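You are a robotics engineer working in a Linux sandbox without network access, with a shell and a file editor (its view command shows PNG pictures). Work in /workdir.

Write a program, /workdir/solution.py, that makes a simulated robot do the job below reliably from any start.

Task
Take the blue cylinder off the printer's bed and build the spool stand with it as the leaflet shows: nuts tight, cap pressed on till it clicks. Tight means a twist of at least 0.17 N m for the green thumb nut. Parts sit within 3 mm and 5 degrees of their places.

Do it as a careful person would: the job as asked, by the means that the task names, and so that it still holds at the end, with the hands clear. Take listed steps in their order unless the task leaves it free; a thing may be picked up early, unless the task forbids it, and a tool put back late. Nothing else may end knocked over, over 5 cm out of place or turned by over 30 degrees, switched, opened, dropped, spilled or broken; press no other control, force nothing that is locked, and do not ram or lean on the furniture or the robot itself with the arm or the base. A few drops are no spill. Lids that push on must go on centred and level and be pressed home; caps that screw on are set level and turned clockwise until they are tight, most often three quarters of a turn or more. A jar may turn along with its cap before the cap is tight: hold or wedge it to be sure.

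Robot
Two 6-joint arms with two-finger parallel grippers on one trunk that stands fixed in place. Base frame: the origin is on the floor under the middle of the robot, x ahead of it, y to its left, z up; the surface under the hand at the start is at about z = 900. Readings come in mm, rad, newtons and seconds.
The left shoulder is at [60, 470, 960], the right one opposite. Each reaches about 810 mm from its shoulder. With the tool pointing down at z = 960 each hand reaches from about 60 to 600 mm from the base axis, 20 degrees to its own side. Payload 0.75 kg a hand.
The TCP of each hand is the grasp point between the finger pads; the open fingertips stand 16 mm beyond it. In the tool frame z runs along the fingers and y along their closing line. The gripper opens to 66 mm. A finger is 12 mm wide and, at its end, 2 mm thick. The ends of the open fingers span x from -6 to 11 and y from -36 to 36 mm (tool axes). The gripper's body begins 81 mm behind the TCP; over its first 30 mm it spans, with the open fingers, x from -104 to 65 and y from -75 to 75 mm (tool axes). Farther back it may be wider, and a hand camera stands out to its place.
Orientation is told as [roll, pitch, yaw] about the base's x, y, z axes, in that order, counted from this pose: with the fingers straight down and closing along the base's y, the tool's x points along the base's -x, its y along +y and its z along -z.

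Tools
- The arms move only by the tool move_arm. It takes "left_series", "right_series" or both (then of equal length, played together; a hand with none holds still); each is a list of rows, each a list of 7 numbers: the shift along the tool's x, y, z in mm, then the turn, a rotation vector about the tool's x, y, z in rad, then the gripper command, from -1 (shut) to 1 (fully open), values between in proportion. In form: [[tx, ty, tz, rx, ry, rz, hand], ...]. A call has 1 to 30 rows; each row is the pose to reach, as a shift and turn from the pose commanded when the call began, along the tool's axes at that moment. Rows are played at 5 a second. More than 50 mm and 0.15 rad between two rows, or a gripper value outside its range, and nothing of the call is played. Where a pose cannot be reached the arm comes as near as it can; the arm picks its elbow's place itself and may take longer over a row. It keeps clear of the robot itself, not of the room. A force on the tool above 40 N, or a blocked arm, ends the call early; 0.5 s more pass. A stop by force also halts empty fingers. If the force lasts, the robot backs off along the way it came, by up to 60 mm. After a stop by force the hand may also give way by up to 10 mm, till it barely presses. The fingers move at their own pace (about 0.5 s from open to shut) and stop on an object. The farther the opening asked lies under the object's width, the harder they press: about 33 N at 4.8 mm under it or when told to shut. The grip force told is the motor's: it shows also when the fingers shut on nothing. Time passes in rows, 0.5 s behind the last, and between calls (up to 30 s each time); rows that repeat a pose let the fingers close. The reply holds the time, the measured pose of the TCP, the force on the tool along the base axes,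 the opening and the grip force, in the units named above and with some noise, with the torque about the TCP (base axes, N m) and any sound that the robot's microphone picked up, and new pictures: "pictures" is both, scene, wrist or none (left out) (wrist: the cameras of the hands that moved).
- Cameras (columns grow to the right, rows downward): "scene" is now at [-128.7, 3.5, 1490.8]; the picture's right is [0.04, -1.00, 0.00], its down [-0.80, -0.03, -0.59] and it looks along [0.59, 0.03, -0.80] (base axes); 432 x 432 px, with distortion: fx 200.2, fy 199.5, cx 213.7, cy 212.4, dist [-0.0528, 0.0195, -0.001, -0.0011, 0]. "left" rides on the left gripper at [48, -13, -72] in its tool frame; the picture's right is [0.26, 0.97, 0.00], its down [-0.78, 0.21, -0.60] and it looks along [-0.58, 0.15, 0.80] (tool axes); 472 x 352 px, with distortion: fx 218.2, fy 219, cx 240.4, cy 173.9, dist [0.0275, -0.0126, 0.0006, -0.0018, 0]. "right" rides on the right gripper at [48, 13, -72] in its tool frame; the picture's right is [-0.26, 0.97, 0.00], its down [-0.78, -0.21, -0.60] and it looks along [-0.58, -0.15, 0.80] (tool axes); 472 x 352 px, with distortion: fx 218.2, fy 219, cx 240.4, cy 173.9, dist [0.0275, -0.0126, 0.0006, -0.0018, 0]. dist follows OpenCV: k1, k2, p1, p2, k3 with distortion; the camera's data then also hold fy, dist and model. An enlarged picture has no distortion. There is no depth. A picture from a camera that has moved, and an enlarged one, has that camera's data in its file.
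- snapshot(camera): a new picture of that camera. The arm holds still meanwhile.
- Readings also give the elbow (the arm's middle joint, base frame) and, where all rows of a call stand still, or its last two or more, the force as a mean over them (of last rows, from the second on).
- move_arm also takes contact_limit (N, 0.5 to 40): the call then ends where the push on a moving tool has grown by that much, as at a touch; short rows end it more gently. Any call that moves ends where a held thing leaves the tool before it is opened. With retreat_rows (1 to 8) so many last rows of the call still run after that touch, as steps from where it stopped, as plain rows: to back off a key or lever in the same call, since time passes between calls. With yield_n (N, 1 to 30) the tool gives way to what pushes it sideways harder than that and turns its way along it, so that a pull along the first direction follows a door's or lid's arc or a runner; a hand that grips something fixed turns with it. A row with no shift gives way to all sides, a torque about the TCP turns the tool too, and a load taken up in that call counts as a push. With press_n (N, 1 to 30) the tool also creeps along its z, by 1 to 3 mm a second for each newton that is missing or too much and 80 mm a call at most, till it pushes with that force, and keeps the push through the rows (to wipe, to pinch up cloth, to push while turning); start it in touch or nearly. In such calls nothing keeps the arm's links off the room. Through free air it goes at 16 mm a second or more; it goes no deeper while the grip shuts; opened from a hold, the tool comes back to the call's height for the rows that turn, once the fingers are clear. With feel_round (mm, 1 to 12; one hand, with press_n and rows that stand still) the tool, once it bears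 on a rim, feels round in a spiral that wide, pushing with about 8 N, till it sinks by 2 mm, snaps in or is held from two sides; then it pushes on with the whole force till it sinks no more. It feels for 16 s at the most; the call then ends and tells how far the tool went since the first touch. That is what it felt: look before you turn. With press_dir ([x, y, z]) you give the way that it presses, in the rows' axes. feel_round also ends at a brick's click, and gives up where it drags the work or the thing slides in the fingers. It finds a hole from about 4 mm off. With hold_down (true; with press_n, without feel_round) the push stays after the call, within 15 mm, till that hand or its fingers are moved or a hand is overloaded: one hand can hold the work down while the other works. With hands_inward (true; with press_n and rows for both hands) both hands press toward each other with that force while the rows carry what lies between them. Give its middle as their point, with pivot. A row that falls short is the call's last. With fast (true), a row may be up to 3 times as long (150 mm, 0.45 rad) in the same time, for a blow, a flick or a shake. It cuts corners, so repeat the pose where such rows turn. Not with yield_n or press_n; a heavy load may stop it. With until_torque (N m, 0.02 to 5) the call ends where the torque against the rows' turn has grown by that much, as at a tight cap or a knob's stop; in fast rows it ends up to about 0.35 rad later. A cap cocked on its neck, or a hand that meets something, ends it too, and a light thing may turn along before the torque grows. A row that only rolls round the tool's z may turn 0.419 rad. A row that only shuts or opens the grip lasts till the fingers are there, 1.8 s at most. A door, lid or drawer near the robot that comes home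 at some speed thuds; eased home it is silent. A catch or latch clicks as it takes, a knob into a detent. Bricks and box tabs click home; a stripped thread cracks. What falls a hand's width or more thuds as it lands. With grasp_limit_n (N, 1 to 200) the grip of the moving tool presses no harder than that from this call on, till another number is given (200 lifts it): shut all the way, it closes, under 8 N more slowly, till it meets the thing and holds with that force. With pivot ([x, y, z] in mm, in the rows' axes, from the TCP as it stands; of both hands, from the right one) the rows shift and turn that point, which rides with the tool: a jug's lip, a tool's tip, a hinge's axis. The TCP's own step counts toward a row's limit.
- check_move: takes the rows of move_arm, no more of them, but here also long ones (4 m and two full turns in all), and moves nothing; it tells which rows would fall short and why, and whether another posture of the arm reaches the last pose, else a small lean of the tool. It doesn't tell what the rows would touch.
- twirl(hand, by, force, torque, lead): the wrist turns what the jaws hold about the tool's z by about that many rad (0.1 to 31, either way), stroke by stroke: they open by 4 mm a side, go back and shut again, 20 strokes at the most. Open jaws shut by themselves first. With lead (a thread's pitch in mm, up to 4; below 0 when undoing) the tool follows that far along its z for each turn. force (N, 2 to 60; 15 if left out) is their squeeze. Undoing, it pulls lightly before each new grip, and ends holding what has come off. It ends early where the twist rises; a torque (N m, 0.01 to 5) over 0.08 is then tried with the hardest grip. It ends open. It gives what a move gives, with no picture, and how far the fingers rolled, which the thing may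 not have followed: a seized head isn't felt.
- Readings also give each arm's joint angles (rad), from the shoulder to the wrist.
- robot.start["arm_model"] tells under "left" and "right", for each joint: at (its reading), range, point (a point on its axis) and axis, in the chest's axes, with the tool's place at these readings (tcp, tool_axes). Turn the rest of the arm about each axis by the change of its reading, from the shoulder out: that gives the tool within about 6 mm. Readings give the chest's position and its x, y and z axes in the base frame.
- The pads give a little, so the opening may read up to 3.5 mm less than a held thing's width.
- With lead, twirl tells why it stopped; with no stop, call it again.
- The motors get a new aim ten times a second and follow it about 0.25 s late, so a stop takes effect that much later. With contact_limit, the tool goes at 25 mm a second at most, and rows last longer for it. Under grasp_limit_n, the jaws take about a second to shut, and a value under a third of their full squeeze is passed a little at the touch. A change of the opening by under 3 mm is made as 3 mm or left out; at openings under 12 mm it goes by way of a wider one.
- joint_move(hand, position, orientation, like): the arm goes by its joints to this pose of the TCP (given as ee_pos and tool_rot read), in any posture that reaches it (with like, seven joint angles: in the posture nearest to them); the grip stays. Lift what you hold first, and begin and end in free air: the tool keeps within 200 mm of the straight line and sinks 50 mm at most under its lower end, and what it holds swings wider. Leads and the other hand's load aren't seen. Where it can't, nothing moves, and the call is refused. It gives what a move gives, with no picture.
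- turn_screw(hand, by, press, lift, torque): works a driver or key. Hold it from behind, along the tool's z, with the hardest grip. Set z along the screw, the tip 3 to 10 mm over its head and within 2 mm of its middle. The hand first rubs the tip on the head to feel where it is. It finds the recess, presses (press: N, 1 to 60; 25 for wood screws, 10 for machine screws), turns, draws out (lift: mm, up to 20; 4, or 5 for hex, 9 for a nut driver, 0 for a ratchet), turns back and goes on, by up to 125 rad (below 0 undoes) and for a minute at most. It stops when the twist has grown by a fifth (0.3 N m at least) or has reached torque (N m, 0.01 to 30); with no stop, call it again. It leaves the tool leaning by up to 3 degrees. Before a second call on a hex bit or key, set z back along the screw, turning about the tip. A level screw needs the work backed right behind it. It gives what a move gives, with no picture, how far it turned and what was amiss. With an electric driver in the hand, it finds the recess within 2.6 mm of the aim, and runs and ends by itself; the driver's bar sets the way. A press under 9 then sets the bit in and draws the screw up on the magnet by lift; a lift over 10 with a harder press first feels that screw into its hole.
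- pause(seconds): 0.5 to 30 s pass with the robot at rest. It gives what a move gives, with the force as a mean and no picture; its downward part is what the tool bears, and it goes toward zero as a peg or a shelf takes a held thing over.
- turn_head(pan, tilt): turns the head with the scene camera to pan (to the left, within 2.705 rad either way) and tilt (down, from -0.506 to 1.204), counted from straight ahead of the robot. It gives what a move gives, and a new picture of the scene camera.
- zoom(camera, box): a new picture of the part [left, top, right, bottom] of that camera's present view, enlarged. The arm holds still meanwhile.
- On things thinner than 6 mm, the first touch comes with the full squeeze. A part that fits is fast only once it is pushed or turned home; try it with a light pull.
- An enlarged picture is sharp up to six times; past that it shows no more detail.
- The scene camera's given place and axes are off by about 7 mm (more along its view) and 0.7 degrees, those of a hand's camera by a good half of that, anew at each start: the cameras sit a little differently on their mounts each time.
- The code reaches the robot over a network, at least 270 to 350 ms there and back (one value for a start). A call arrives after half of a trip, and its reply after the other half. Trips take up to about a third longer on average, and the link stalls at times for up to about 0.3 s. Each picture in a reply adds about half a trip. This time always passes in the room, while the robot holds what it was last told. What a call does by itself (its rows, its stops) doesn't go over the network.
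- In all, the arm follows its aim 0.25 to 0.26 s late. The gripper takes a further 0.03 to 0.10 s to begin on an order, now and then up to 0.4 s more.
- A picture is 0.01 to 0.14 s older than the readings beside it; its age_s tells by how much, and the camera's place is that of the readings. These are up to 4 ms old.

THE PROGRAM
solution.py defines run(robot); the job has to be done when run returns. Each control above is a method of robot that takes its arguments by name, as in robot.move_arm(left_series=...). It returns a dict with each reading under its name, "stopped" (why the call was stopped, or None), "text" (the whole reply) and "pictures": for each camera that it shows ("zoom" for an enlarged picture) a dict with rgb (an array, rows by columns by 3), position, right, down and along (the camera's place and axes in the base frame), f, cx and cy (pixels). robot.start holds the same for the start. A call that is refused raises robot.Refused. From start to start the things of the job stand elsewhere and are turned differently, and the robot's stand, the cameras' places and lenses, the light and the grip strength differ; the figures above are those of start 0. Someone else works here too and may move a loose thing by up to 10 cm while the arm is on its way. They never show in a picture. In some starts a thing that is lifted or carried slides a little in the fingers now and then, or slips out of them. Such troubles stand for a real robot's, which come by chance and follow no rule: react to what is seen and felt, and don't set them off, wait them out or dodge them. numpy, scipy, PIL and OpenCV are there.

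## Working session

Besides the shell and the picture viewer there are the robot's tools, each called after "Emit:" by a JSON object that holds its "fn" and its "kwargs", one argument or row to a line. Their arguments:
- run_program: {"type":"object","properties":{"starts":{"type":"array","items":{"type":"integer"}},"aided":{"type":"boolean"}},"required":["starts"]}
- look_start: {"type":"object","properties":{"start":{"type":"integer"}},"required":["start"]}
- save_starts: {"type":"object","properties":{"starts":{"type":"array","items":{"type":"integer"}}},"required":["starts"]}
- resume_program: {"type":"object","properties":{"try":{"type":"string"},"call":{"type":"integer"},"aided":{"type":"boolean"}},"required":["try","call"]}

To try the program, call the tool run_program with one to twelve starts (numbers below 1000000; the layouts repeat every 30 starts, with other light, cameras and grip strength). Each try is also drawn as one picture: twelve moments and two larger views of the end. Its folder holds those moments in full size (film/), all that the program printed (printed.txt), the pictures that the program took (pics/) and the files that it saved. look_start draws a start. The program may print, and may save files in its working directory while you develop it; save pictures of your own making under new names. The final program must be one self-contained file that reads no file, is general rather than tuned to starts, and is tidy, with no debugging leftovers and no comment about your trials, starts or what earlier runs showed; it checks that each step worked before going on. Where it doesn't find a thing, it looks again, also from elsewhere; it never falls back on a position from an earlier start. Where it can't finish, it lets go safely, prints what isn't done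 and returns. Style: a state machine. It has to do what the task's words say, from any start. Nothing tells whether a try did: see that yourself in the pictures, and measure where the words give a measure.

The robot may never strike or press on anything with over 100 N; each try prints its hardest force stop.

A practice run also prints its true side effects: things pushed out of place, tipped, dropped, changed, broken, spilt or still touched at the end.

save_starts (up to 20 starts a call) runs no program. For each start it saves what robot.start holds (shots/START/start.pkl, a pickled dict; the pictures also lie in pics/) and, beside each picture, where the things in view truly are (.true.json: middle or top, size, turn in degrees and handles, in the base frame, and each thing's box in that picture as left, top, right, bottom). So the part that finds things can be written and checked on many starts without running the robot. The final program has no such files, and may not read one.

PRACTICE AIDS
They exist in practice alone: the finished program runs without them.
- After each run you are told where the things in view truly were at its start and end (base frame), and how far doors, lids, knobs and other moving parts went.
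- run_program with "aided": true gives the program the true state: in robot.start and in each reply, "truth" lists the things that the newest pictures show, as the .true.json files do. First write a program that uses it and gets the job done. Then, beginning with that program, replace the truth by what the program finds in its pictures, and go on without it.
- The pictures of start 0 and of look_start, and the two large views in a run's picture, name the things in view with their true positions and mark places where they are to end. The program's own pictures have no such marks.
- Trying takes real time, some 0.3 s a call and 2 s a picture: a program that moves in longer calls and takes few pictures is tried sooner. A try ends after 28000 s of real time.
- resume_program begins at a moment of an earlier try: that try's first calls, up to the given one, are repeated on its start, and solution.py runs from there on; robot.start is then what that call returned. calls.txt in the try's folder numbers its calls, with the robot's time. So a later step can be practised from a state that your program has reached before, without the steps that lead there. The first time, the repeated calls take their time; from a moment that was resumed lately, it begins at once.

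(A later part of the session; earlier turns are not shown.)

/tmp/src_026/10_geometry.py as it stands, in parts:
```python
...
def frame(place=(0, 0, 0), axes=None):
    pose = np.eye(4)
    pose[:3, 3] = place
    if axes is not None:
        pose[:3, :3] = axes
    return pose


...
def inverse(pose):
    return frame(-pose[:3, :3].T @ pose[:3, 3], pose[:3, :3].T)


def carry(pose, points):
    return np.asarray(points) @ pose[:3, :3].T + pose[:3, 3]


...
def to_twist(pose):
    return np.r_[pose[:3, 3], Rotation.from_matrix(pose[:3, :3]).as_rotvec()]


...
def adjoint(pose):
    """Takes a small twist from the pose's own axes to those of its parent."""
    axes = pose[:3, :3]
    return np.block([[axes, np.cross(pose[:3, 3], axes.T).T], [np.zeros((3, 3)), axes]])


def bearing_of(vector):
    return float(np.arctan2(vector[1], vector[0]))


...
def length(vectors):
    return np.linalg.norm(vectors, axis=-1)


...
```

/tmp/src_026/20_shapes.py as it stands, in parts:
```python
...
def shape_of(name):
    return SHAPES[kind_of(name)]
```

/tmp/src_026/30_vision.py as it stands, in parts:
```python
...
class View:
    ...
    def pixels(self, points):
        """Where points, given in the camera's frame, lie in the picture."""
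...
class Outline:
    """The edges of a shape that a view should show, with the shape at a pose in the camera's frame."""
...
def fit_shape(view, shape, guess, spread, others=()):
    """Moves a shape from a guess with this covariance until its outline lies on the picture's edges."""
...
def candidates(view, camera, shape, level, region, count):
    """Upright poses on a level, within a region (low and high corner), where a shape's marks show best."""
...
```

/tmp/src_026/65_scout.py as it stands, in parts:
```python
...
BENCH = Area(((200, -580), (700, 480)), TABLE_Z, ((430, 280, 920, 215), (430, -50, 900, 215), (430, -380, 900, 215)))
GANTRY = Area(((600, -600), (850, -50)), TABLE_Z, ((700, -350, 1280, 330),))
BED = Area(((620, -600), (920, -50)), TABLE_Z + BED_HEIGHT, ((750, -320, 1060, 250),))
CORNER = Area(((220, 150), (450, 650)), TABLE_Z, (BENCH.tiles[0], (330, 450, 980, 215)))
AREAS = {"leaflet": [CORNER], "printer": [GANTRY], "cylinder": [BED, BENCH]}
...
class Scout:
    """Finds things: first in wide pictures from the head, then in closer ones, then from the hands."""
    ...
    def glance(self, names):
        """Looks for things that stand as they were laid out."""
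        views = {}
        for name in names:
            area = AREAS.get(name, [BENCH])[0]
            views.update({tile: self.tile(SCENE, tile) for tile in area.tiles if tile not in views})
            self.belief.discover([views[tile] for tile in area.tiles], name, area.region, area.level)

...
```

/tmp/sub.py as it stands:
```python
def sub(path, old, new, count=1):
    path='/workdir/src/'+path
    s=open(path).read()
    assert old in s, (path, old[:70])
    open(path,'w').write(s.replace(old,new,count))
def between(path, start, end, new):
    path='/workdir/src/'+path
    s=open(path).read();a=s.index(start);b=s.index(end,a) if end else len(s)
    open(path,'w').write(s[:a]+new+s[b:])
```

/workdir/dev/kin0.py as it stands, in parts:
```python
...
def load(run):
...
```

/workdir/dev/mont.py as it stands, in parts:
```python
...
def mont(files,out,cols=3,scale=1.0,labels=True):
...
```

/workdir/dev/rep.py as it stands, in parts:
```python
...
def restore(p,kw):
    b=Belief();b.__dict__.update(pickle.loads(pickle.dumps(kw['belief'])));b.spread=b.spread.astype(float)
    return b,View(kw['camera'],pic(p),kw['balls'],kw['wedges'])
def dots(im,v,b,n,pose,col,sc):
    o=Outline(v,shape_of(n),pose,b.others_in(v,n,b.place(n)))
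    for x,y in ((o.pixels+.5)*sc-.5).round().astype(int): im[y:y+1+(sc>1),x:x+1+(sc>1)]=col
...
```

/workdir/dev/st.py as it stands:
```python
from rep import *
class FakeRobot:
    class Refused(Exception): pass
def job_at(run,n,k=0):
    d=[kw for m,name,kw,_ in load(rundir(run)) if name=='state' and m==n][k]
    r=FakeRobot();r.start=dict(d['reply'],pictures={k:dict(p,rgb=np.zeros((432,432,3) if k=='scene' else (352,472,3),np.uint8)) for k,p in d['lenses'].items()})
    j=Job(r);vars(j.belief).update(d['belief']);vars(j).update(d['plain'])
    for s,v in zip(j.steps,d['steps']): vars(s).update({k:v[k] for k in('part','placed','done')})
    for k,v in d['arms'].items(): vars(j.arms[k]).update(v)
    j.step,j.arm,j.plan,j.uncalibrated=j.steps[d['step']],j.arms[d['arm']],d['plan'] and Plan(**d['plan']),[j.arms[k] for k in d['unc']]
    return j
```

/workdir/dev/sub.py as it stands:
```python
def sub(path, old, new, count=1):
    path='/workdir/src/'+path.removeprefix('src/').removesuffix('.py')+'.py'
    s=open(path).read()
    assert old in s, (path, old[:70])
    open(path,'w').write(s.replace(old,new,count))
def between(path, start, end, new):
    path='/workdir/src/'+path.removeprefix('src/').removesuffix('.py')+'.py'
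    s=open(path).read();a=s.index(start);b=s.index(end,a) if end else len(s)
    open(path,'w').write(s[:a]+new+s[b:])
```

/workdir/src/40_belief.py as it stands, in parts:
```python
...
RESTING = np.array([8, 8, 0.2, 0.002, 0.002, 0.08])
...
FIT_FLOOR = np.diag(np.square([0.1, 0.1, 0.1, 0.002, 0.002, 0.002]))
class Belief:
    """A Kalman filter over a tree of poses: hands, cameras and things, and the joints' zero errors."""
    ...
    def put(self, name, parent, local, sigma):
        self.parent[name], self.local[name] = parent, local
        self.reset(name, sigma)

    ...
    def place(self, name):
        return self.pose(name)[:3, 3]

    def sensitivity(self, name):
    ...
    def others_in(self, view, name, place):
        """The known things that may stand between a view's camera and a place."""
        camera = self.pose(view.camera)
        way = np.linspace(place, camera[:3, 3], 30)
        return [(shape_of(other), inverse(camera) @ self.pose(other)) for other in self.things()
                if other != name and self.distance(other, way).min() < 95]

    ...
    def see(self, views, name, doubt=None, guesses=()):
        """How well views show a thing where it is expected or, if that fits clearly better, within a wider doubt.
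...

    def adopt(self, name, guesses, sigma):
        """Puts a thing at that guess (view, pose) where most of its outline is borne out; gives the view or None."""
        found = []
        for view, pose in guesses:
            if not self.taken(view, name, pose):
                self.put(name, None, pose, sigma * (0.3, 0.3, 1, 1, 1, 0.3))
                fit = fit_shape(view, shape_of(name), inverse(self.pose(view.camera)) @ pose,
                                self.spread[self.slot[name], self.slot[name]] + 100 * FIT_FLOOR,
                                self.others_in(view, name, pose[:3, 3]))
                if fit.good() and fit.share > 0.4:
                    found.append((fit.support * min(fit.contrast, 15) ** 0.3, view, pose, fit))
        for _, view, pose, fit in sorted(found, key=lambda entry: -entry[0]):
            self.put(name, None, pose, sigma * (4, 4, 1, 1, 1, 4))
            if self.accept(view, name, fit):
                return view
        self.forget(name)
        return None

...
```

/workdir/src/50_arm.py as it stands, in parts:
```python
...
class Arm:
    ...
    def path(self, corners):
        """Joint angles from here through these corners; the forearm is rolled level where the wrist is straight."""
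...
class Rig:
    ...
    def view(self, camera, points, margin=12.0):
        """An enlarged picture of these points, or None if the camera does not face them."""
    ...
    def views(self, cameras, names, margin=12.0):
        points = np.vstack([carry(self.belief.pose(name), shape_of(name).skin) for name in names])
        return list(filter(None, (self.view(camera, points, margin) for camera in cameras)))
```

```bash
cd /workdir && for f in runs/0{18,19,22,24,25,27}_*/trace.txt; do grep -H "SETBACK\|heard: thud\|heard: [^s]" $f | grep -v "no longer where" | cut -c6-150; done
```

```text
018_start0/trace.txt:  32   70.8 SETBACK joint_move was refused: it found no way there; nothing moved
018_start0/trace.txt:  37   82.7 SETBACK joint_move was refused: it found no way there; nothing moved
018_start0/trace.txt:  42   90.1 SETBACK joint_move was refused: it found no way there; nothing moved
018_start0/trace.txt:  47   97.6 SETBACK joint_move was refused: it found no way there; nothing moved
018_start0/trace.txt:  52  105.0 SETBACK joint_move was refused: it found no way there; nothing moved
018_start0/trace.txt:  57  112.4 SETBACK joint_move was refused: it found no way there; nothing moved
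018_start0/trace.txt:  62  119.9 SETBACK joint_move was refused: it found no way there; nothing moved
018_start0/trace.txt:  67  127.2 SETBACK joint_move was refused: it found no way there; nothing moved
018_start12/trace.txt: 178  396.0 SETBACK the nut does not come tight
018_start12/trace.txt: 183  405.7 SETBACK the stand is out of sight
018_start12/trace.txt: 242  520.0 SETBACK the nut does not run down its stud
018_start12/trace.txt: 247  534.0 SETBACK a pose is out of the right arm's reach
018_start12/trace.txt: 248  534.0 SETBACK a pose is out of the right arm's reach
018_start12/trace.txt: 249  534.0 SETBACK a pose is out of the right arm's reach
018_start12/trace.txt: 250  534.0 SETBACK a pose is out of the right arm's reach
018_start12/trace.txt: 251  534.0 SETBACK a pose is out of the right arm's reach
018_start12/trace.txt: 252  534.0 SETBACK a pose is out of the right arm's reach
018_start12/trace.txt: 253  534.0 SETBACK a pose is out of the right arm's reach
018_start21/trace.txt:  31   68.9 SETBACK joint_move was refused: it found no way there; nothing moved
018_start21/trace.txt:  36   80.5 SETBACK joint_move was refused: it found no way there; nothing moved
018_start21/trace.txt:  41   87.4 SETBACK joint_move was refused: it found no way there; nothing moved
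018_start21/trace.txt:  46   94.6 SETBACK joint_move was refused: it found no way there; nothing moved
018_start21/trace.txt:  51  101.7 SETBACK joint_move was refused: it found no way there; nothing moved
018_start21/trace.txt:  56  108.8 SETBACK joint_move was refused: it found no way there; nothing moved
018_start21/trace.txt:  61  116.0 SETBACK joint_move was refused: it found no way there; nothing moved
018_start21/trace.txt:  66  123.1 SETBACK joint_move was refused: it found no way there; nothing moved
018_start3/trace.txt:  31   69.8 SETBACK joint_move was refused: it found no way there; nothing moved
018_start3/trace.txt:  36   80.7 SETBACK joint_move was refused: it found no way there; nothing moved
018_start3/trace.txt:  37   80.7 SETBACK joint_move was refused: it found no way there; nothing moved
018_start3/trace.txt:  38   80.7 SETBACK joint_move was refused: it found no way there; nothing moved
018_start3/trace.txt:  39   80.7 SETBACK joint_move was refused: it found no way there; nothing moved
018_start3/trace.txt:  40   80.7 SETBACK joint_move was refused: it found no way there; nothing moved
018_start3/trace.txt:  41   80.7 SETBACK joint_move was refused: it found no way there; nothing moved
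018_start3/trace.txt:  42   80.7 SETBACK joint_move was refused: it found no way there; nothing moved
019_start0/trace.txt: 330  757.2 SETBACK the left arm: stopped in row 2 (left hand): the force on the tool passed its limit at 40 N (the readings
019_start0/trace.txt: 344  785.4 SETBACK the left arm: stopped in row 7 (left hand): the force on the tool passed its limit at 40 N (the readings
019_start0/trace.txt: 358  813.1 SETBACK the left arm: stopped in row 4 (left hand): the force on the tool passed its limit at 40 N (the readings
019_start0/trace.txt: 370  837.9 SETBACK the left arm: stopped in row 7 (left hand): the force on the tool passed its limit at 40 N (the readings
019_start0/trace.txt: 384  865.4 SETBACK the left arm: stopped in row 6 (left hand): the force on the tool passed its limit at 45 N (the readings
019_start0/trace.txt: 397  891.9 SETBACK the left arm: stopped in row 6 (left hand): the force on the tool passed its limit at 40 N (the readings
019_start1/trace.txt: 361  803.2 SETBACK the left arm: stopped in row 4 (left hand): the force on the tool passed its limit at 44 N (the readings
019_start1/trace.txt: 374  830.8 SETBACK the left arm: stopped in row 6 (left hand): the force on the tool passed its limit at 40 N (the readings
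019_start1/trace.txt: 389  860.3 SETBACK the left arm: stopped in row 5 (left hand): the force on the tool passed its limit at 40 N (the readings
019_start1/trace.txt: 404  890.0 SETBACK the left arm: stopped in row 4 (left hand): the force on the tool passed its limit at 40 N (the readings
019_start1/trace.txt: 417  917.9 SETBACK the left arm: stopped in row 5 (left hand): the force on the tool passed its limit at 40 N (the readings
019_start1/trace.txt: 431  948.0 SETBACK the left arm: stopped in row 5 (left hand): the force on the tool passed its limit at 40 N (the readings
019_start12/trace.txt:  67  132.5 SETBACK the part and the stand are far out of line
019_start12/trace.txt: 188  426.5 SETBACK the nut takes a twist of only 0.09 N m
019_start12/trace.txt: 364  834.1 SETBACK the nut takes a twist of only 0.07 N m
019_start12/trace.txt: 485 1093.6 SETBACK the right arm: stopped in row 2 (right hand): the force on the tool passed its limit at 43 N (the readi
019_start12/trace.txt: 499 1124.9 SETBACK the right arm: stopped in row 4 (right hand): the force on the tool passed its limit at 40 N (the readi
019_start12/trace.txt: 514 1156.5 SETBACK the right arm: stopped in row 4 (right hand): the force on the tool passed its limit at 40 N (the readi
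019_start12/trace.txt: 527 1186.4 SETBACK the right arm: stopped in row 5 (right hand): the force on the tool passed its limit at 40 N (the readi
019_start12/trace.txt: 540 1216.3 SETBACK the right arm: stopped in row 5 (right hand): the force on the tool passed its limit at 40 N (the readi
019_start12/trace.txt: 554 1247.8 SETBACK the right arm: stopped in row 4 (right hand): the force on the tool passed its limit at 47 N (the readi
019_start21/trace.txt: 285  709.6 SETBACK the nut takes a twist of only 0.17 N m
019_start21/trace.txt: 403  973.1 SETBACK the right arm: stopped in row 6 (right hand): the force on the tool passed its limit at 40 N (the readi
019_start21/trace.txt: 417 1004.8 SETBACK the right arm: stopped in row 6 (right hand): the force on the tool passed its limit at 42 N (the readi
019_start21/trace.txt: 432 1036.9 SETBACK the right arm: stopped in row 5 (right hand): the force on the tool passed its limit at 43 N (the readi
019_start21/trace.txt: 447 1069.5 SETBACK the right arm: stopped in row 2 (right hand): the force on the tool passed its limit at 40 N (the readi
019_start21/trace.txt: 461 1102.6 SETBACK the right arm: stopped in row 7 (right hand): the force on the tool passed its limit at 40 N (the readi
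019_start21/trace.txt: 475 1134.9 SETBACK the right arm: stopped in row 5 (right hand): the force on the tool passed its limit at 42 N (the readi
019_start3/trace.txt: 271  650.3 SETBACK the nut takes a twist of only 0.13 N m
019_start3/trace.txt: 382  877.8 SETBACK the right arm: stopped in row 3 (right hand): the force on the tool passed its limit at 40 N (the readin
019_start3/trace.txt: 396  907.0 SETBACK the right arm: stopped in row 5 (right hand): the force on the tool passed its limit at 40 N (the readin
019_start3/trace.txt: 411  937.4 SETBACK the right arm: stopped in row 3 (right hand): the force on the tool passed its limit at 40 N (the readin
019_start3/trace.txt: 424  966.0 SETBACK the right arm: stopped in row 5 (right hand): the force on the tool passed its limit at 40 N (the readin
019_start3/trace.txt: 443 1006.7 SETBACK the cap has not clicked home
019_start3/trace.txt: 457 1037.1 SETBACK the cap has not clicked home
019_start7/trace.txt: 342  822.9 SETBACK the left arm: stopped in row 6 (left hand): the force on the tool passed its limit at 44 N (the readings
019_start7/trace.txt: 355  851.6 SETBACK the left arm: stopped in row 5 (left hand): the force on the tool passed its limit at 40 N (the readings
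019_start7/trace.txt: 367  878.2 SETBACK the left arm: stopped in row 7 (left hand): the force on the tool passed its limit at 40 N (the readings
019_start7/trace.txt: 380  906.7 SETBACK the left arm: stopped in row 7 (left hand): the force on the tool passed its limit at 40 N (the readings
019_start7/trace.txt: 397  941.7 SETBACK the left arm: stopped in row 4 (left hand): the force on the tool passed its limit at 40 N (the readings
019_start7/trace.txt: 411  972.1 SETBACK the left arm: stopped in row 7 (left hand): the force on the tool passed its limit at 40 N (the readings
022_start11/trace.txt:  64  135.7 SETBACK the right arm: stopped in row 5 (right hand): the held thing left the tool; the commanded pose is now t
022_start11/trace.txt: 105  218.0 SETBACK the part has not gone down to its place
022_start2/trace.txt: 317  725.1    TEXT heard: thud | stopped in row 8 (right hand): the held thing left the tool
022_start2/trace.txt: 317  725.1 SETBACK the right arm: stopped in row 8 (right hand): the held thing left the tool; the commanded pose is now th
022_start6/trace.txt: 341  769.6 SETBACK the right arm: stopped in row 5 (right hand): the held thing left the tool; the commanded pose is now th
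024_start33/trace.txt: 184  399.4 SETBACK the left arm: stopped in row 6 (left hand): the force on the tool passed its limit at 40 N (the reading
024_start42/trace.txt: 173  382.0 SETBACK the right arm: stopped in row 4 (right hand): the held thing left the tool; the commanded pose is now t
024_start42/trace.txt: 369  799.1 SETBACK the fingers have lost the nut
024_start42/trace.txt: 378  819.2 SETBACK the part is not on the stand
024_start50/trace.txt:  66  134.2 SETBACK the part and the stand are far out of line
025_start37/trace.txt:  60  121.3 SETBACK the part has not gone down to its place
025_start41/trace.txt: 311  738.5 SETBACK the left arm: stopped in row 6 (left hand): the held thing left the tool; the commanded pose is now the
025_start72/trace.txt:  64  128.9 SETBACK the part in the hand cannot be made out
025_start72/trace.txt:  80  157.7 SETBACK the part does not go onto its guide
025_start72/trace.txt:  99  189.6 SETBACK the part does not go onto its guide
025_start72/trace.txt: 131  256.3 SETBACK the part in the hand cannot be made out
025_start72/trace.txt: 139  268.1 SETBACK the part in the hand cannot be made out
025_start72/trace.txt: 183  367.7 SETBACK the part has not gone down to its place
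025_start72/trace.txt: 216  431.8 SETBACK the part has not gone down to its place
025_start72/trace.txt: 659 1368.5 SETBACK the cap has not clicked
025_start72/trace.txt: 727 1474.1 SETBACK the cap has not clicked
025_start72/trace.txt: 734 1492.5 SETBACK the part has not gone down to its place
025_start72/trace.txt: 745 1521.2    TEXT heard: thud, thud
025_start72/trace.txt: 781 1611.9 SETBACK the part is not on the stand
025_start72/trace.txt:1135 2391.1 SETBACK no arm can get at the part
027_start56/trace.txt: 330  782.8 SETBACK the part has not gone down to its place
```

```bash
cd /workdir && for n in leaflet printer base platter clamp bearing cap "nut a" "nut b" cylinder; do echo -n "$n: "; for f in runs/02[2-7]_*/trace.txt; do sed -n '1,/STATE choose/p' $f | grep -q "see s $n ok" || echo -n "$(basename $(dirname $f)) "; done; echo; done; grep -h "see s leaflet ok" runs/02[2-7]_*/trace.txt | awk '{print $7,$8,$9}' | sort | head -8;  grep -h "see s printer ok" runs/02[2-7]_*/trace.txt | awk '{print $7,$8,$9}' | sort | head -5
```

```text
leaflet: 026_start63 
printer: 
base: 
platter: 
clamp: 
bearing: 
cap: 
nut a: 
nut b: 
cylinder: 
q0.75 s1.00 c33
q0.81 s1.00 c28
q0.84 s1.00 c36
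q0.84 s1.00 c40
q0.85 s1.00 c31
q0.87 s1.00 c38
q0.87 s1.00 c38
q0.90 s1.00 c33
q0.67 s1.00 c41
q0.77 s1.00 c52
q0.97 s1.00 c35
q0.97 s1.00 c36
q0.97 s1.00 c38
```

```bash
cd /workdir && head -14 runs/026_start63/trace.txt | cut -c1-150; ls runs/026_start63/pics | head -8; grep -H "see s leaflet" runs/02[2-7]_start{3,33,63}/trace.txt; grep -H "see s printer ok q0.[67]" runs/02[2-7]_*/trace.txt;  cat dev/mont.py
```

```text
   0    0.0 STATE survey cylinder in the ring  real1
   6    6.9   see s printer ok q0.97 s1.00 c55
   8    6.9   see s base ok q0.86 s1.00 c41 e[3.9 8.3 0.5] tilt0/0
   8    6.9   see s platter ok q0.95 s0.92 c29 e[2.2 6.  0. ] tilt0/0
   8    6.9   see s clamp ok q0.90 s0.83 c37 e[2.3 5.9 0. ] tilt0/0
   8    6.9   see s bearing ok q0.93 s1.00 c78 e[ 2.8  4.2 -0. ] tilt0/0
   8    6.9   see s cap ok q1.00 s1.00 c27 e[3.4 7.2 0.5] tilt0/0
   8    6.9   see s nut a ok q0.99 s0.89 c32 e[2.2 6.6 0.5] tilt0/0
   8    6.9   see s nut b ok q1.00 s0.78 c36 e[2.5 5.4 0.5] tilt0/0
   9    6.9   see s cylinder ok q0.97 s1.00 c36 e[ 1.9  6.5 -0. ] tilt0/0
   9    6.9 STATE choose cylinder in the ring  real58
   9    6.9 STATE calibrate cylinder in the ring  real58
  10   26.5   go l [ 350.2   -4.5 1125.1] miss[-1.   2.9  8. ] dq[  2 -13  -4  -2   7   7] F[-7 12 -8] Tz0.02 o66.0
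  11   26.5   see l base ok q0.88 s0.92 c23 e[2.  5.2 0.5] tilt0/0
000_left.json
000_left.png
000_right.json
000_right.png
000_scene.json
000_scene.png
004_scene.json
004_scene.png
runs/023_start3/trace.txt:   5    6.2   see s leaflet ok q1.00 s0.85 c37
runs/024_start33/trace.txt:   5    6.2   see s leaflet ok q0.97 s1.00 c35
runs/025_start33/trace.txt:   5    6.3   see s leaflet ok q0.99 s1.00 c35
runs/023_start20/trace.txt:   6    6.8   see s printer ok q0.67 s1.00 c41
runs/026_start60/trace.txt:   6    6.8   see s printer ok q0.77 s1.00 c52
import sys,cv2,numpy as np
def mont(files,out,cols=3,scale=1.0,labels=True):
    ims=[cv2.imread(f) if isinstance(f,str) else f for f in files]
    ims=[cv2.resize(i,None,fx=scale,fy=scale,interpolation=cv2.INTER_CUBIC if scale>1 else cv2.INTER_AREA) for i in ims]
    h=max(i.shape[0] for i in ims);w=max(i.shape[1] for i in ims)
    rows=(len(ims)+cols-1)//cols
    M=np.zeros((rows*h,cols*w,3),np.uint8)
    for k,i in enumerate(ims):
        if labels and isinstance(files[k],str): cv2.putText(i,files[k].split('/')[-1][:-4],(2,12),0,0.4,(0,255,255),1)
        M[k//cols*h:k//cols*h+i.shape[0],k%cols*w:k%cols*w+i.shape[1]]=i
    cv2.imwrite(out,M)
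if __name__=='__main__':
    mont(sys.argv[3:],'/tmp/m.png',int(sys.argv[1]),float(sys.argv[2]))
```

```bash
cd /workdir && ls runs/026_start63/pics | sed -n 9,16p; python3 dev/mont.py 3 1.2 runs/026_start63/pics/004_scene.png runs/026_start63/pics/005*.png runs/025_start33/pics/005*.png
```

```text
005_zoom.json
005_zoom.png
006_zoom.json
006_zoom.png
007_zoom.json
007_zoom.png
008_zoom.json
008_zoom.png
```

View /tmp/m.png

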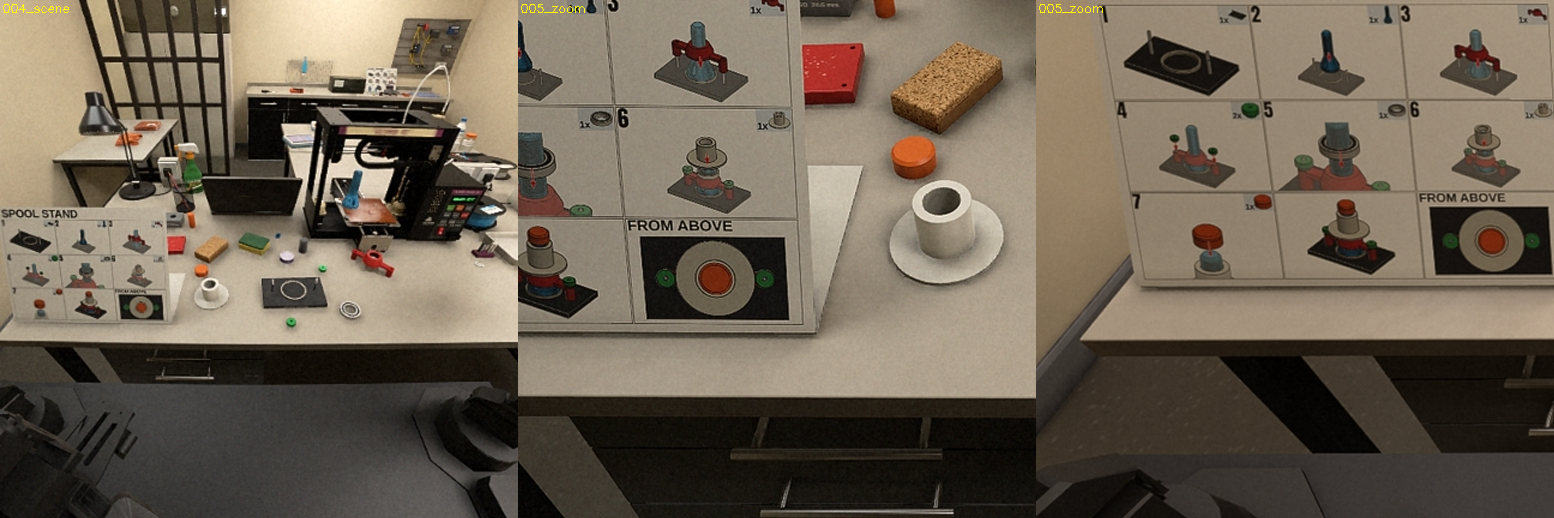

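```bash
cd /workdir/dev && cat > tleaf.py <<'E'
from st import *
name=sys.argv[1]
ims=[]
for run in sys.argv[2:]:
    V=views(run);ns=sorted(V)
    ns=ns[:2] if name=='leaflet' else ns[2:3]
    area=AREAS[name][0];shape=shape_of(name);out=[]
    for n in ns:
        b,v=restore(*V[n]);im=v.rgb[...,::-1].copy()
        for pose in candidates(v,b.pose(v.camera),shape,area.level,area.region,4):
            b.put(name,None,pose,RESTING*(0.3,0.3,1,1,1,0.3))
            g=inverse(b.pose(v.camera))@pose
            f=fit_shape(v,shape,g,b.spread[b.slot[name],b.slot[name]]+100*FIT_FLOOR)
            P=b.pose(v.camera)@f.pose
            out.append(f'{n} {pose[:2,3].round()} {np.degrees(bearing_of(pose[:,0])):.0f}>{np.degrees(bearing_of(P[:,0])):.0f} q{f.quality:.2f} s{f.share:.2f}')
            dots(im,v,b,name,g,(255,0,255),1);dots(im,v,b,name,f.pose,(255,255,0),1)
        ims.append(im)
    print(run,' | '.join(out))
mont(ims[:6],'/tmp/m.png',min(len(ims),3))
E
python3 tleaf.py leaflet 26_63; cp /tmp/m.png /tmp/m1.png;  python3 tleaf.py printer 23_20 26_60
```

```text
26_63 4 [337. 412.] 0>1 q0.22 s1.00 | 4 [315. 306.] 0>2 q0.51 s1.00 | 4 [322. 395.] 0>0 q0.13 s1.00 | 4 [416. 220.] 0>0 q0.13 s1.00 | 5 [338. 413.] 0>1 q0.22 s1.00 | 5 [320. 308.] 0>3 q0.57 s1.00 | 5 [323. 397.] 0>1 q0.16 s1.00 | 5 [304. 382.] 0>-0 q0.26 s1.00
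23_20 6 [ 756. -167.] 0>1 q0.67 s1.00 | 6 [ 757. -185.] 0>0 q0.58 s1.00 | 6 [ 740. -152.] 0>-1 q0.50 s1.00 | 6 [ 754. -395.] 0>1 q0.35 s1.00
26_60 6 [ 747. -335.] 0>1 q0.56 s1.00 | 6 [ 742. -318.] 0>1 q0.77 s1.00 | 6 [ 746. -359.] 0>1 q0.53 s1.00 | 6 [ 749. -182.] 0>1 q0.47 s1.00
```

View /tmp/m1.png

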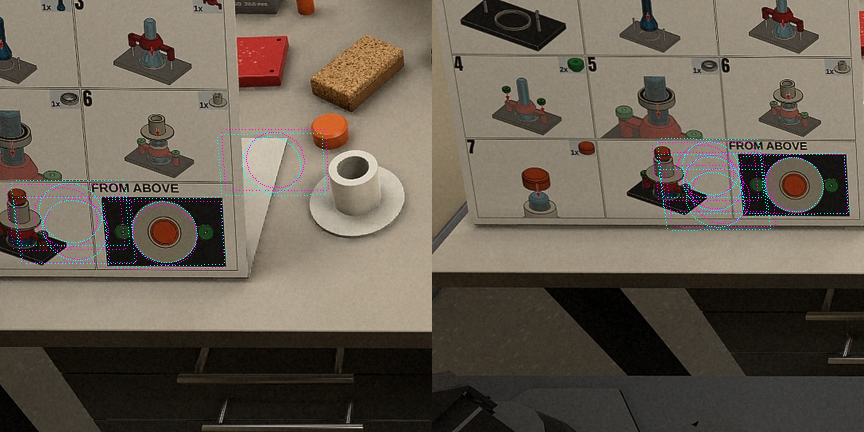

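View /tmp/m.png

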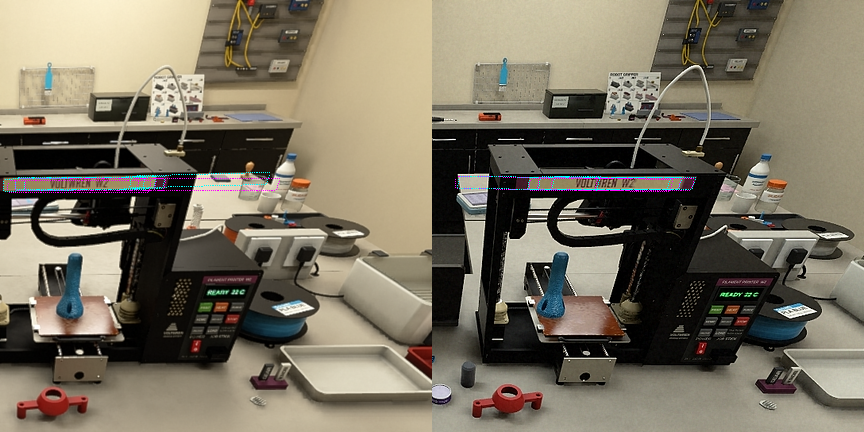

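```bash
cd /workdir/dev && cat > tleaf2.py <<'E'
from st import *
ims=[]
for a in sys.argv[1:]:
    name,run,k,c=a.split(':')
    V=views(run);n=sorted(V)[int(k)]
    area=AREAS[name][0];shape=shape_of(name)
    b,v=restore(*V[n])
    pose=list(candidates(v,b.pose(v.camera),shape,area.level,area.region,4))[int(c)]
    b.put(name,None,pose,RESTING*(0.3,0.3,1,1,1,0.3))
    g=inverse(b.pose(v.camera))@pose
    S=b.spread[b.slot[name],b.slot[name]]+100*FIT_FLOOR
    f=fit_shape(v,shape,g,S)
    f2=fit_shape(v,shape,f.pose,S)
    f3=fit_shape(v,shape,g,S+np.diag([9,9,9,0,0,.01]))
    for x in (f,f2,f3): print(a,round(x.quality,2),to_twist(inverse(g)@x.pose).round(3))
    px=v.pixels(carry(g,Outline(v,shape,g,[]).points));lo=(px.min(0)-15).clip(0).astype(int);hi=(px.max(0)+15).astype(int)
    im=cv2.resize(v.rgb[...,::-1],None,fx=4,fy=4,interpolation=cv2.INTER_CUBIC)
    dots(im,v,b,name,f.pose,(255,255,0),4)
    ims.append(im[lo[1]*4:hi[1]*4,lo[0]*4:hi[0]*4])
mont(ims,'/tmp/m.png',2)
E
python3 tleaf2.py leaflet:26_63:0:1 leaflet:26_63:1:1 printer:23_20:2:0 printer:26_60:2:1
```

```text
leaflet:26_63:0:1 0.51 [1.8 1.2 1.1 0.  0.  0. ]
leaflet:26_63:0:1 0.64 [1.2 2.1 1.9 0.  0.  0. ]
leaflet:26_63:0:1 0.82 [-3.6 -1.4  8.2  0.   0.   0. ]
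leaflet:26_63:1:1 0.57 [-1.6 -0.2  0.6  0.   0.   0.1]
leaflet:26_63:1:1 0.73 [-2.5 -0.1  1.2  0.   0.   0.1]
leaflet:26_63:1:1 0.76 [-4.9 -2.1  4.4  0.   0.   0.1]
printer:23_20:2:0 0.67 [ 0.  -0.9  0.8 -0.   0.   0. ]
printer:23_20:2:0 0.67 [-0.5 -1.   1.  -0.   0.   0. ]
printer:23_20:2:0 0.5 [-1.1 -0.6  1.7 -0.  -0.   0. ]
printer:26_60:2:1 0.77 [ 0.1 -0.7  0.9 -0.   0.   0. ]
printer:26_60:2:1 0.94 [-0.7 -1.3  1.5 -0.   0.   0. ]
printer:26_60:2:1 0.97 [-2.1  0.4  3.4 -0.  -0.   0. ]
```

View /tmp/m.png

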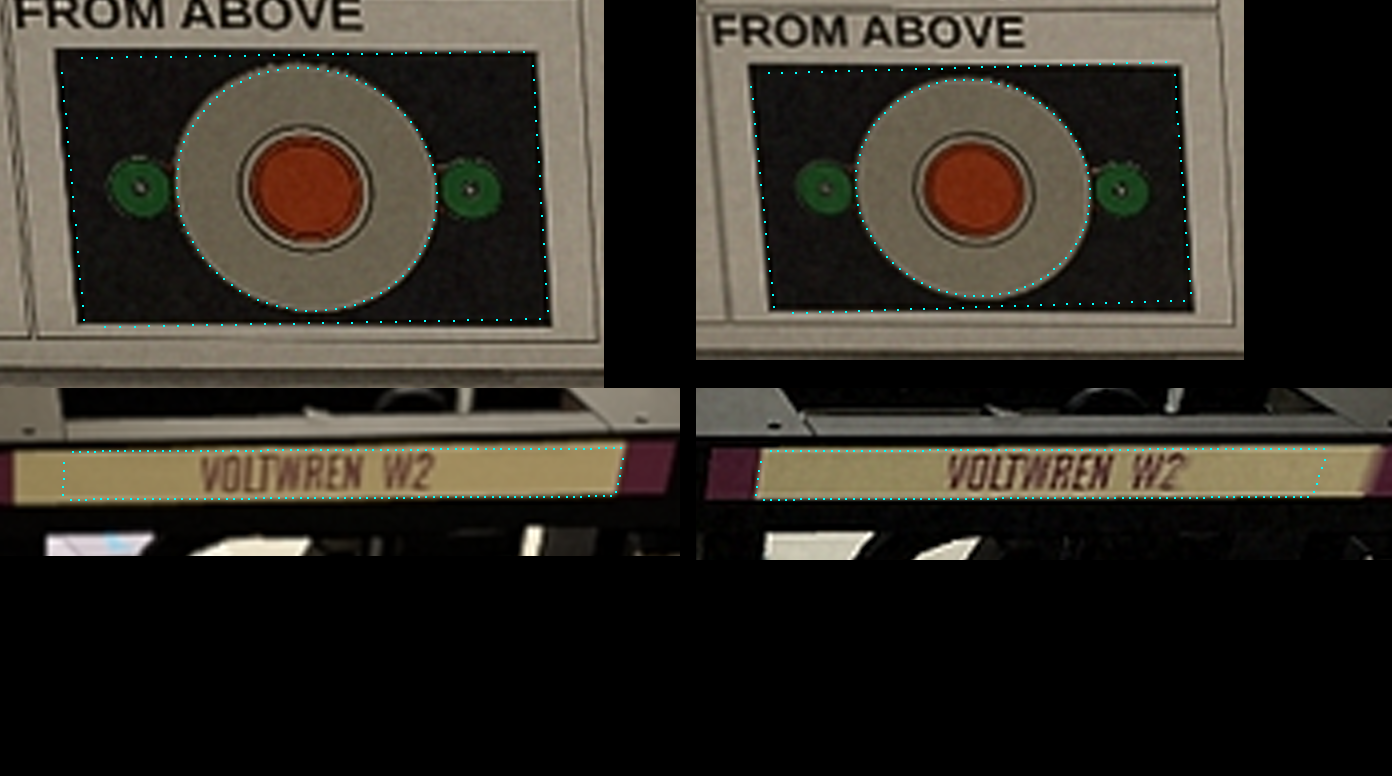

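```bash
cd /workdir/dev && cat > tprinter.py <<'E'
from st import *
import json
def true_of(start,name):
    for f in glob.glob(f'/workdir/shots/{start%30}/pics/*scene*.true.json'):
        t=json.load(open(f));t=t if isinstance(t,list) else t.get('things',t)
        for x in t:
            if x['name']==name: return x
if __name__=='__main__':
  for run in sorted(glob.glob('/workdir/runs/02[2-7]_start*')):
    s=int(run.split('start')[1]);L=[]
    for e in load(run):
        L.append(e)
        if e[1]=='state' and e[2]['state']=='take': break
    st=[kw for n,name,kw,_ in L if name=='state']
    g=true_of(s,'open glue pot')
    c=np.array(g.get('centre',g.get('middle')))
    f=lambda b,n:(b['local'][n][:3,3]-c)[:2].round().tolist()+[round(np.degrees(bearing_of(b['local'][n][:,0])))] if n in b['local'] else None
    print(run[-11:],f(st[1]['belief'],'printer'),f(st[-1]['belief'],'printer'))
E
head -c 600 ../shots/0/pics/*scene*.true.json; python3 tprinter.py | paste - - 
```

```text
{"time_s": 0.0, "things": [{"name": "spool stand base", "centre": [388.0, 3.0, 931.0], "size": [180.0, 110.0, 63.0], "yaw": -102.0, "tilt": 0, "foot_top_z": [900.0, 963.0], "box": [192, 178, 243, 209]}, {"name": "blue cylinder", "centre": [761.0, -267.0, 1061.0], "size": [62.0, 62.0, 136.0], "yaw": -143.0, "tilt": 0, "foot_top_z": [993.0, 1129.0]}, {"name": "cone clamp", "centre": [531.0, -149.0, 925.0], "size": [143.0, 62.0, 50.0], "yaw": 101.0, "tilt": 0, "foot_top_z": [900.0, 950.0], "box": [237, 159, 271, 174]}, {"name": "platter bearing", "centre": [367.0, -168.0, 906.0], "size": [55.0, 5022_start11 [110.0, -279.0, 0] [115.0, -283.0, 0]	022_start15 [110.0, -279.0, 0] [118.0, -279.0, 0]
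022_start16 [127.0, -283.0, 0] [118.0, -285.0, 0]	022_start17 [120.0, -289.0, -1] [114.0, -279.0, 0]
022_start18 [113.0, -285.0, 0] [117.0, -276.0, 1]	022_start19 [117.0, -280.0, 0] [122.0, -272.0, 1]
/022_start2 [131.0, -250.0, 1] [113.0, -258.0, 1]	022_start22 [125.0, -265.0, 1] [116.0, -282.0, 0]
022_start23 [112.0, -277.0, 0] [119.0, -264.0, 1]	022_start24 [130.0, -276.0, 0] [124.0, -286.0, -1]
/022_start4 [119.0, -282.0, 0] [114.0, -284.0, -1]	/022_start6 [104.0, -283.0, -1] [113.0, -286.0, -1]
/023_start0 [117.0, -269.0, 0] [115.0, -277.0, 0]	/023_start1 [120.0, -276.0, 0] [118.0, -279.0, 0]
023_start20 [122.0, -277.0, -1] [116.0, -277.0, -1]	023_start25 [107.0, -281.0, 0] [125.0, -279.0, 0]
023_start26 [118.0, -274.0, 0] [114.0, -276.0, 0]	023_start27 [112.0, -282.0, -1] [117.0, -284.0, -1]
023_start28 [133.0, -268.0, 0] [113.0, -284.0, 0]	023_start29 [116.0, -274.0, 0] [114.0, -285.0, -1]
/023_start3 [115.0, -262.0, 0] [112.0, -254.0, 0]	/023_start5 [119.0, -287.0, 0] [118.0, -285.0, 0]
/023_start7 [112.0, -273.0, 0] [122.0, -285.0, -1]	/023_start8 [121.0, -275.0, 0] [112.0, -276.0, 0]
024_start17 [119.0, -289.0, -1] [113.0, -279.0, 0]	024_start31 [102.0, -279.0, 1] [119.0, -279.0, 0]
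024_start33 [115.0, -281.0, 0] [116.0, -273.0, 0]	024_start35 [121.0, -283.0, 0] [119.0, -285.0, 0]
024_start37 [123.0, -274.0, 0] [123.0, -284.0, 0]	024_start38 [114.0, -283.0, 0] [112.0, -277.0, 0]
024_start39 [116.0, -285.0, 0] [122.0, -275.0, 1]	024_start40 [119.0, -285.0, 0] [118.0, -283.0, 0]
024_start42 [114.0, -281.0, -1] [121.0, -276.0, 0]	024_start43 [115.0, -280.0, 0] [119.0, -282.0, -1]
024_start44 [117.0, -269.0, 1] [115.0, -284.0, 0]	024_start50 [118.0, -278.0, 0] [117.0, -279.0, -1]
025_start17 [119.0, -290.0, -1] [113.0, -279.0, 0]	025_start33 [114.0, -281.0, 0] [115.0, -276.0, 0]
025_start36 [122.0, -283.0, 0] [118.0, -284.0, 0]	025_start37 [125.0, -274.0, 0] [124.0, -285.0, -1]
025_start41 [110.0, -271.0, 0] [115.0, -282.0, 0]	025_start42 [108.0, -260.0, -2] [114.0, -258.0, -2]
025_start50 [118.0, -278.0, 0] [117.0, -279.0, -1]	025_start51 [105.0, -272.0, 0] [118.0, -279.0, 0]
025_start54 [118.0, -267.0, 0] [123.0, -261.0, 0]	025_start55 [105.0, -279.0, 0] [118.0, -274.0, 0]
025_start57 [112.0, -286.0, -1] [119.0, -286.0, -1]	025_start72 [118.0, -277.0, 1] [121.0, -275.0, 0]
026_start60 [107.0, -284.0, 0] [110.0, -275.0, 1]	026_start61 [125.0, -279.0, 1] [124.0, -277.0, 1]
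026_start62 [115.0, -288.0, 0] [106.0, -281.0, 0]	026_start63 [114.0, -274.0, -1] [108.0, -275.0, -1]
026_start64 [121.0, -256.0, 1] [116.0, -284.0, -1]	026_start66 [111.0, -275.0, 0] [115.0, -282.0, 0]
026_start69 [121.0, -271.0, 1] [121.0, -275.0, 1]	026_start72 [119.0, -277.0, 1] [121.0, -275.0, 0]
026_start73 [108.0, -282.0, -1] [119.0, -284.0, -1]	026_start74 [119.0, -279.0, 0] [113.0, -285.0, 0]
026_start76 [110.0, -285.0, -1] [112.0, -287.0, 0]	026_start79 [103.0, -279.0, 0] [119.0, -273.0, 0]
027_start37 [123.0, -275.0, 0] [123.0, -285.0, 0]	027_start42 [111.0, -280.0, 0] [119.0, -276.0, 0]
027_start45 [105.0, -281.0, 0] [118.0, -277.0, 0]	027_start46 [117.0, -264.0, 0] [115.0, -283.0, 0]
027_start47 [111.0, -276.0, 0] [115.0, -280.0, 0]	027_start48 [126.0, -271.0, 1] [120.0, -275.0, 1]
027_start49 [122.0, -272.0, 0] [120.0, -274.0, 0]	027_start50 [118.0, -278.0, 0] [116.0, -278.0, -1]
027_start52 [113.0, -286.0, -1] [111.0, -284.0, -1]	027_start53 [128.0, -282.0, 0] [125.0, -268.0, 1]
027_start56 [109.0, -284.0, 0] [117.0, -277.0, 0]	027_start72 [118.0, -277.0, 1] [121.0, -275.0, 0]
```

```bash
cd /workdir
cat > dev/tsurvey.py <<'E'
from st import *
from tprinter import true_of
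from multiprocessing import Pool
NAMES=["leaflet", "printer", "base", "platter", "clamp", "bearing", "cap", "nut a", "nut b","cylinder"]
TN={'base':'spool stand base','cylinder':'blue cylinder','clamp':'cone clamp','bearing':'platter bearing','platter':'spool platter','cap':'end cap','printer':'open glue pot','leaflet':'spool stand leaflet'}
def one(run):
    s=int(run.split('start')[1]);V=[];p=None
    for n,name,kw,d in load(run):
        if name=='zoom': p=d['pictures']['zoom']
        if name=='view': V.append((p,kw))
        if len(V)==6: break
    b=restore(*V[0])[0];vs=[restore(*x)[1] for x in V]
    tiles=dict(zip([*CORNER.tiles,*GANTRY.tiles,*BENCH.tiles[1:],*BED.tiles],vs))
    class R: belief=b
    sc=Scout(R);sc.tile=lambda c,t:tiles[t]
    Q={};old=Belief.accept
    def acc(self,v,n,f):
        r=old(self,v,n,f)
        if r:Q[n]=f.quality
        return r
    Belief.accept=acc;sc.glance(NAMES);Belief.accept=old
    E={}
    for n in TN:
        t=true_of(s,TN[n])
        if t and n in b.local:
            E[n]=(carry(b.pose(n),(96,132,0) if n=='leaflet' else (0,0,0))-t['centre'])[:2]-((117,-281) if n=='printer' else 0)
    return run[-11:],Q,E
if __name__=='__main__':
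    R=Pool(2).map(one,sorted(glob.glob('/workdir/runs/02[2-7]_start*')))
    for n in NAMES:
        q=sorted((r[1].get(n,0),r[0]) for r in R);e=sorted((length(r[2][n]),r[0]) for r in R if n in r[2])
        print(n,'q',np.round([x[0] for x in q[:4]],2).tolist(),q[0][1],'med',round(q[len(q)//2][0],2),'err',e and (round(e[len(e)//2][0]),[round(x[0]) for x in e[-4:]],e[-1][1]))
E
cd dev; time python3 tsurvey.py; cd ..; python3 - <<'E'
import sys;sys.path.insert(0,'dev')
from sub import *
sub('40_belief','''    def adopt(self, name, guesses, sigma):''','''    def range_doubt(self, view, name):
        """The covariance with which a resting thing slides along the line of sight as the camera's height errs."""
        pose = self.pose(name)
        marks = carry(pose, shape_of(name).marks[0].mean(0))
        rise, sight = (adjoint(frame(-marks)) @ self.sensitivity(view.camera))[2], self.place(view.camera) - marks
        slide = np.r_[sight / sight[2] @ pose[:3, :3], 0, 0, 0]
        return np.outer(slide, slide) * (rise @ self.spread @ rise)

    def adopt(self, name, guesses, sigma):''')
sub('40_belief','''                fit = fit_shape(view, shape_of(name), inverse(self.pose(view.camera)) @ pose,
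                                self.spread[self.slot[name], self.slot[name]] + 100 * FIT_FLOOR,
                                self.others_in(view, name, pose[:3, 3]))''','''                spread = self.spread[self.slot[name], self.slot[name]] + self.range_doubt(view, name) + 100 * FIT_FLOOR
                fit = fit_shape(view, shape_of(name), inverse(self.pose(view.camera)) @ pose, spread,
                                self.others_in(view, name, pose[:3, 3]))''')
E
cd dev; python3 tsurvey.py
```

```text
leaflet q [0.0, 0.75, 0.81, 0.84] 026_start63 med 0.99 err (9, [16, 16, 18, 19], '026_start64')
printer q [0.67, 0.77, 0.97, 0.97] 023_start20 med 0.99 err (8, [20, 24, 26, 34], '/022_start2')
base q [0.82, 0.82, 0.83, 0.85] 026_start60 med 0.93 err (6, [15, 15, 17, 19], '026_start64')
platter q [0.89, 0.9, 0.9, 0.91] 026_start76 med 0.94 err (6, [14, 15, 18, 20], '026_start64')
clamp q [0.86, 0.87, 0.9, 0.9] 026_start62 med 0.93 err (7, [15, 16, 17, 20], '026_start64')
bearing q [0.73, 0.73, 0.73, 0.75] 024_start37 med 0.94 err (6, [15, 15, 17, 17], '024_start31')
cap q [0.89, 0.92, 0.93, 0.93] 022_start11 med 1.0 err (6, [15, 16, 18, 18], '024_start31')
nut a q [0.9, 0.91, 0.92, 0.94] 026_start76 med 0.99 err []
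nut b q [0.86, 0.86, 0.88, 0.89] 022_start11 med 0.99 err []
cylinder q [0.89, 0.89, 0.9, 0.92] /023_start1 med 0.98 err (8, [15, 15, 19, 24], '026_start64')
Still running in the background as job /tmp/bash_jobs.1000/1c171b4facda (pid 12193).
real	4m59.748s
user	8m40.468s
sys	0m39.178s
```

```bash
tail -10 /tmp/bash_jobs.1000/1c171b4facda/stdout
```

```text
leaflet q [0.98, 0.98, 0.98, 0.99] /022_start6 med 1.0 err (8, [15, 16, 17, 19], '026_start64')
printer q [0.98, 0.99, 0.99, 0.99] 024_start35 med 1.0 err (7, [15, 16, 19, 26], '026_start64')
base q [0.85, 0.85, 0.86, 0.87] 023_start28 med 0.94 err (6, [15, 16, 16, 19], '026_start64')
platter q [0.89, 0.9, 0.9, 0.91] 026_start76 med 0.94 err (6, [15, 15, 17, 20], '026_start64')
clamp q [0.86, 0.87, 0.89, 0.91] 026_start62 med 0.93 err (7, [15, 16, 16, 20], '026_start64')
bearing q [0.71, 0.72, 0.73, 0.75] 024_start37 med 0.94 err (6, [14, 15, 17, 17], '026_start64')
cap q [0.9, 0.92, 0.93, 0.93] 022_start11 med 1.0 err (6, [15, 16, 17, 18], '024_start31')
nut a q [0.9, 0.91, 0.92, 0.92] 026_start76 med 0.99 err []
nut b q [0.86, 0.86, 0.86, 0.88] 022_start11 med 0.99 err []
cylinder q [0.89, 0.9, 0.91, 0.92] 022_start15 med 0.98 err (7, [15, 16, 17, 23], '026_start64')
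```

```bash
cd /workdir && ls runs/027_start56; sed -n 180,183p runs/027_start56/calls.txt | cut -c1-300; grep -n "STATE tighten" -A75 runs/027_start56/trace.txt | grep "twist\|gap\|STATE" | cut -c1-110 | head -50
```

```text
calls.txt
film
film.png
log.pkl
pics
printed.txt
solution.py
trace.txt
180 415.6 s move_arm
181 416.6 s joint_move
182 422.6 s move_arm
183 423.6 s joint_move
265: 155  362.7 STATE tighten first nut tight  real655
267- 156  365.9   twist -0.00
273- 158  367.9   gap 0.71 -1.0 [(931.0, -83.0), (954.0, 137.0)]
275- 159  371.4   twist 0.07
281- 161  373.9   gap 0.61 3.8 [(931.0, -83.0), (954.0, 82.0)]
283- 162  377.3   twist 0.06
289- 164  379.6   gap 0.44 -4.9 [(931.0, -83.0), (953.0, 28.0)]
291- 165  383.0   twist 0.40
297- 167  385.4   gap 0.33 6.6 [(931.0, -83.0), (953.0, -5.0)]
299- 168  388.9   twist 0.18
305- 170  391.2   gap 0.35 6.2 [(931.0, -83.0), (953.0, -6.0)]
307- 171  394.5   twist 0.43
313- 173  397.0   gap 0.33 5.8 [(931.0, -83.0), (953.0, -7.0)]
315- 174  400.5   twist 0.10
321- 176  402.7   gap 0.40 5.2 [(931.0, -83.0), (953.0, -7.0)]
327- 183  423.6 STATE choose first nut tight  real754
328- 183  423.6 STATE take second nut tight right nut a cost1.8 lean0.40 h21 hd0 sw0.00 real755
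340- 191  437.5 STATE bring second nut tight  real768
464: 255  627.6 STATE tighten second nut tight  real1138
466- 256  630.7   twist 0.03
472- 258  632.8   gap 0.64 4.5 [(931.0, -84.0), (954.0, -59.0)]
474- 259  636.2   twist 0.23
480- 261  638.7   gap 0.62 0.7 [(931.0, -84.0), (953.0, -105.0)]
482- 262  642.2   twist 0.25
488- 264  644.4   gap 0.42 -4.8 [(931.0, -84.0), (953.0, -126.0)]
490- 265  648.0   twist 0.37
496- 267  650.4   gap 0.45 -6.2 [(931.0, -84.0), (953.0, -127.0)]
498- 268  654.2   twist 0.23
504- 270  656.5   gap 0.44 -5.9 [(931.0, -84.0), (953.0, -127.0)]
506- 271  659.9   twist 0.50
512- 273  662.4   gap 0.57 -7.5 [(931.0, -84.0), (953.0, -128.0)]
518- 280  683.4 STATE choose second nut tight  real1236
519- 280  683.4 STATE take bearing on the shaft left bearing cost4.9 lean0.70 h20 hd0 sw0.00 real1236
531- 288  696.5 STATE bring bearing on the shaft  real1254
533- 289  701.9 STATE fit bearing on the shaft  real1261
```

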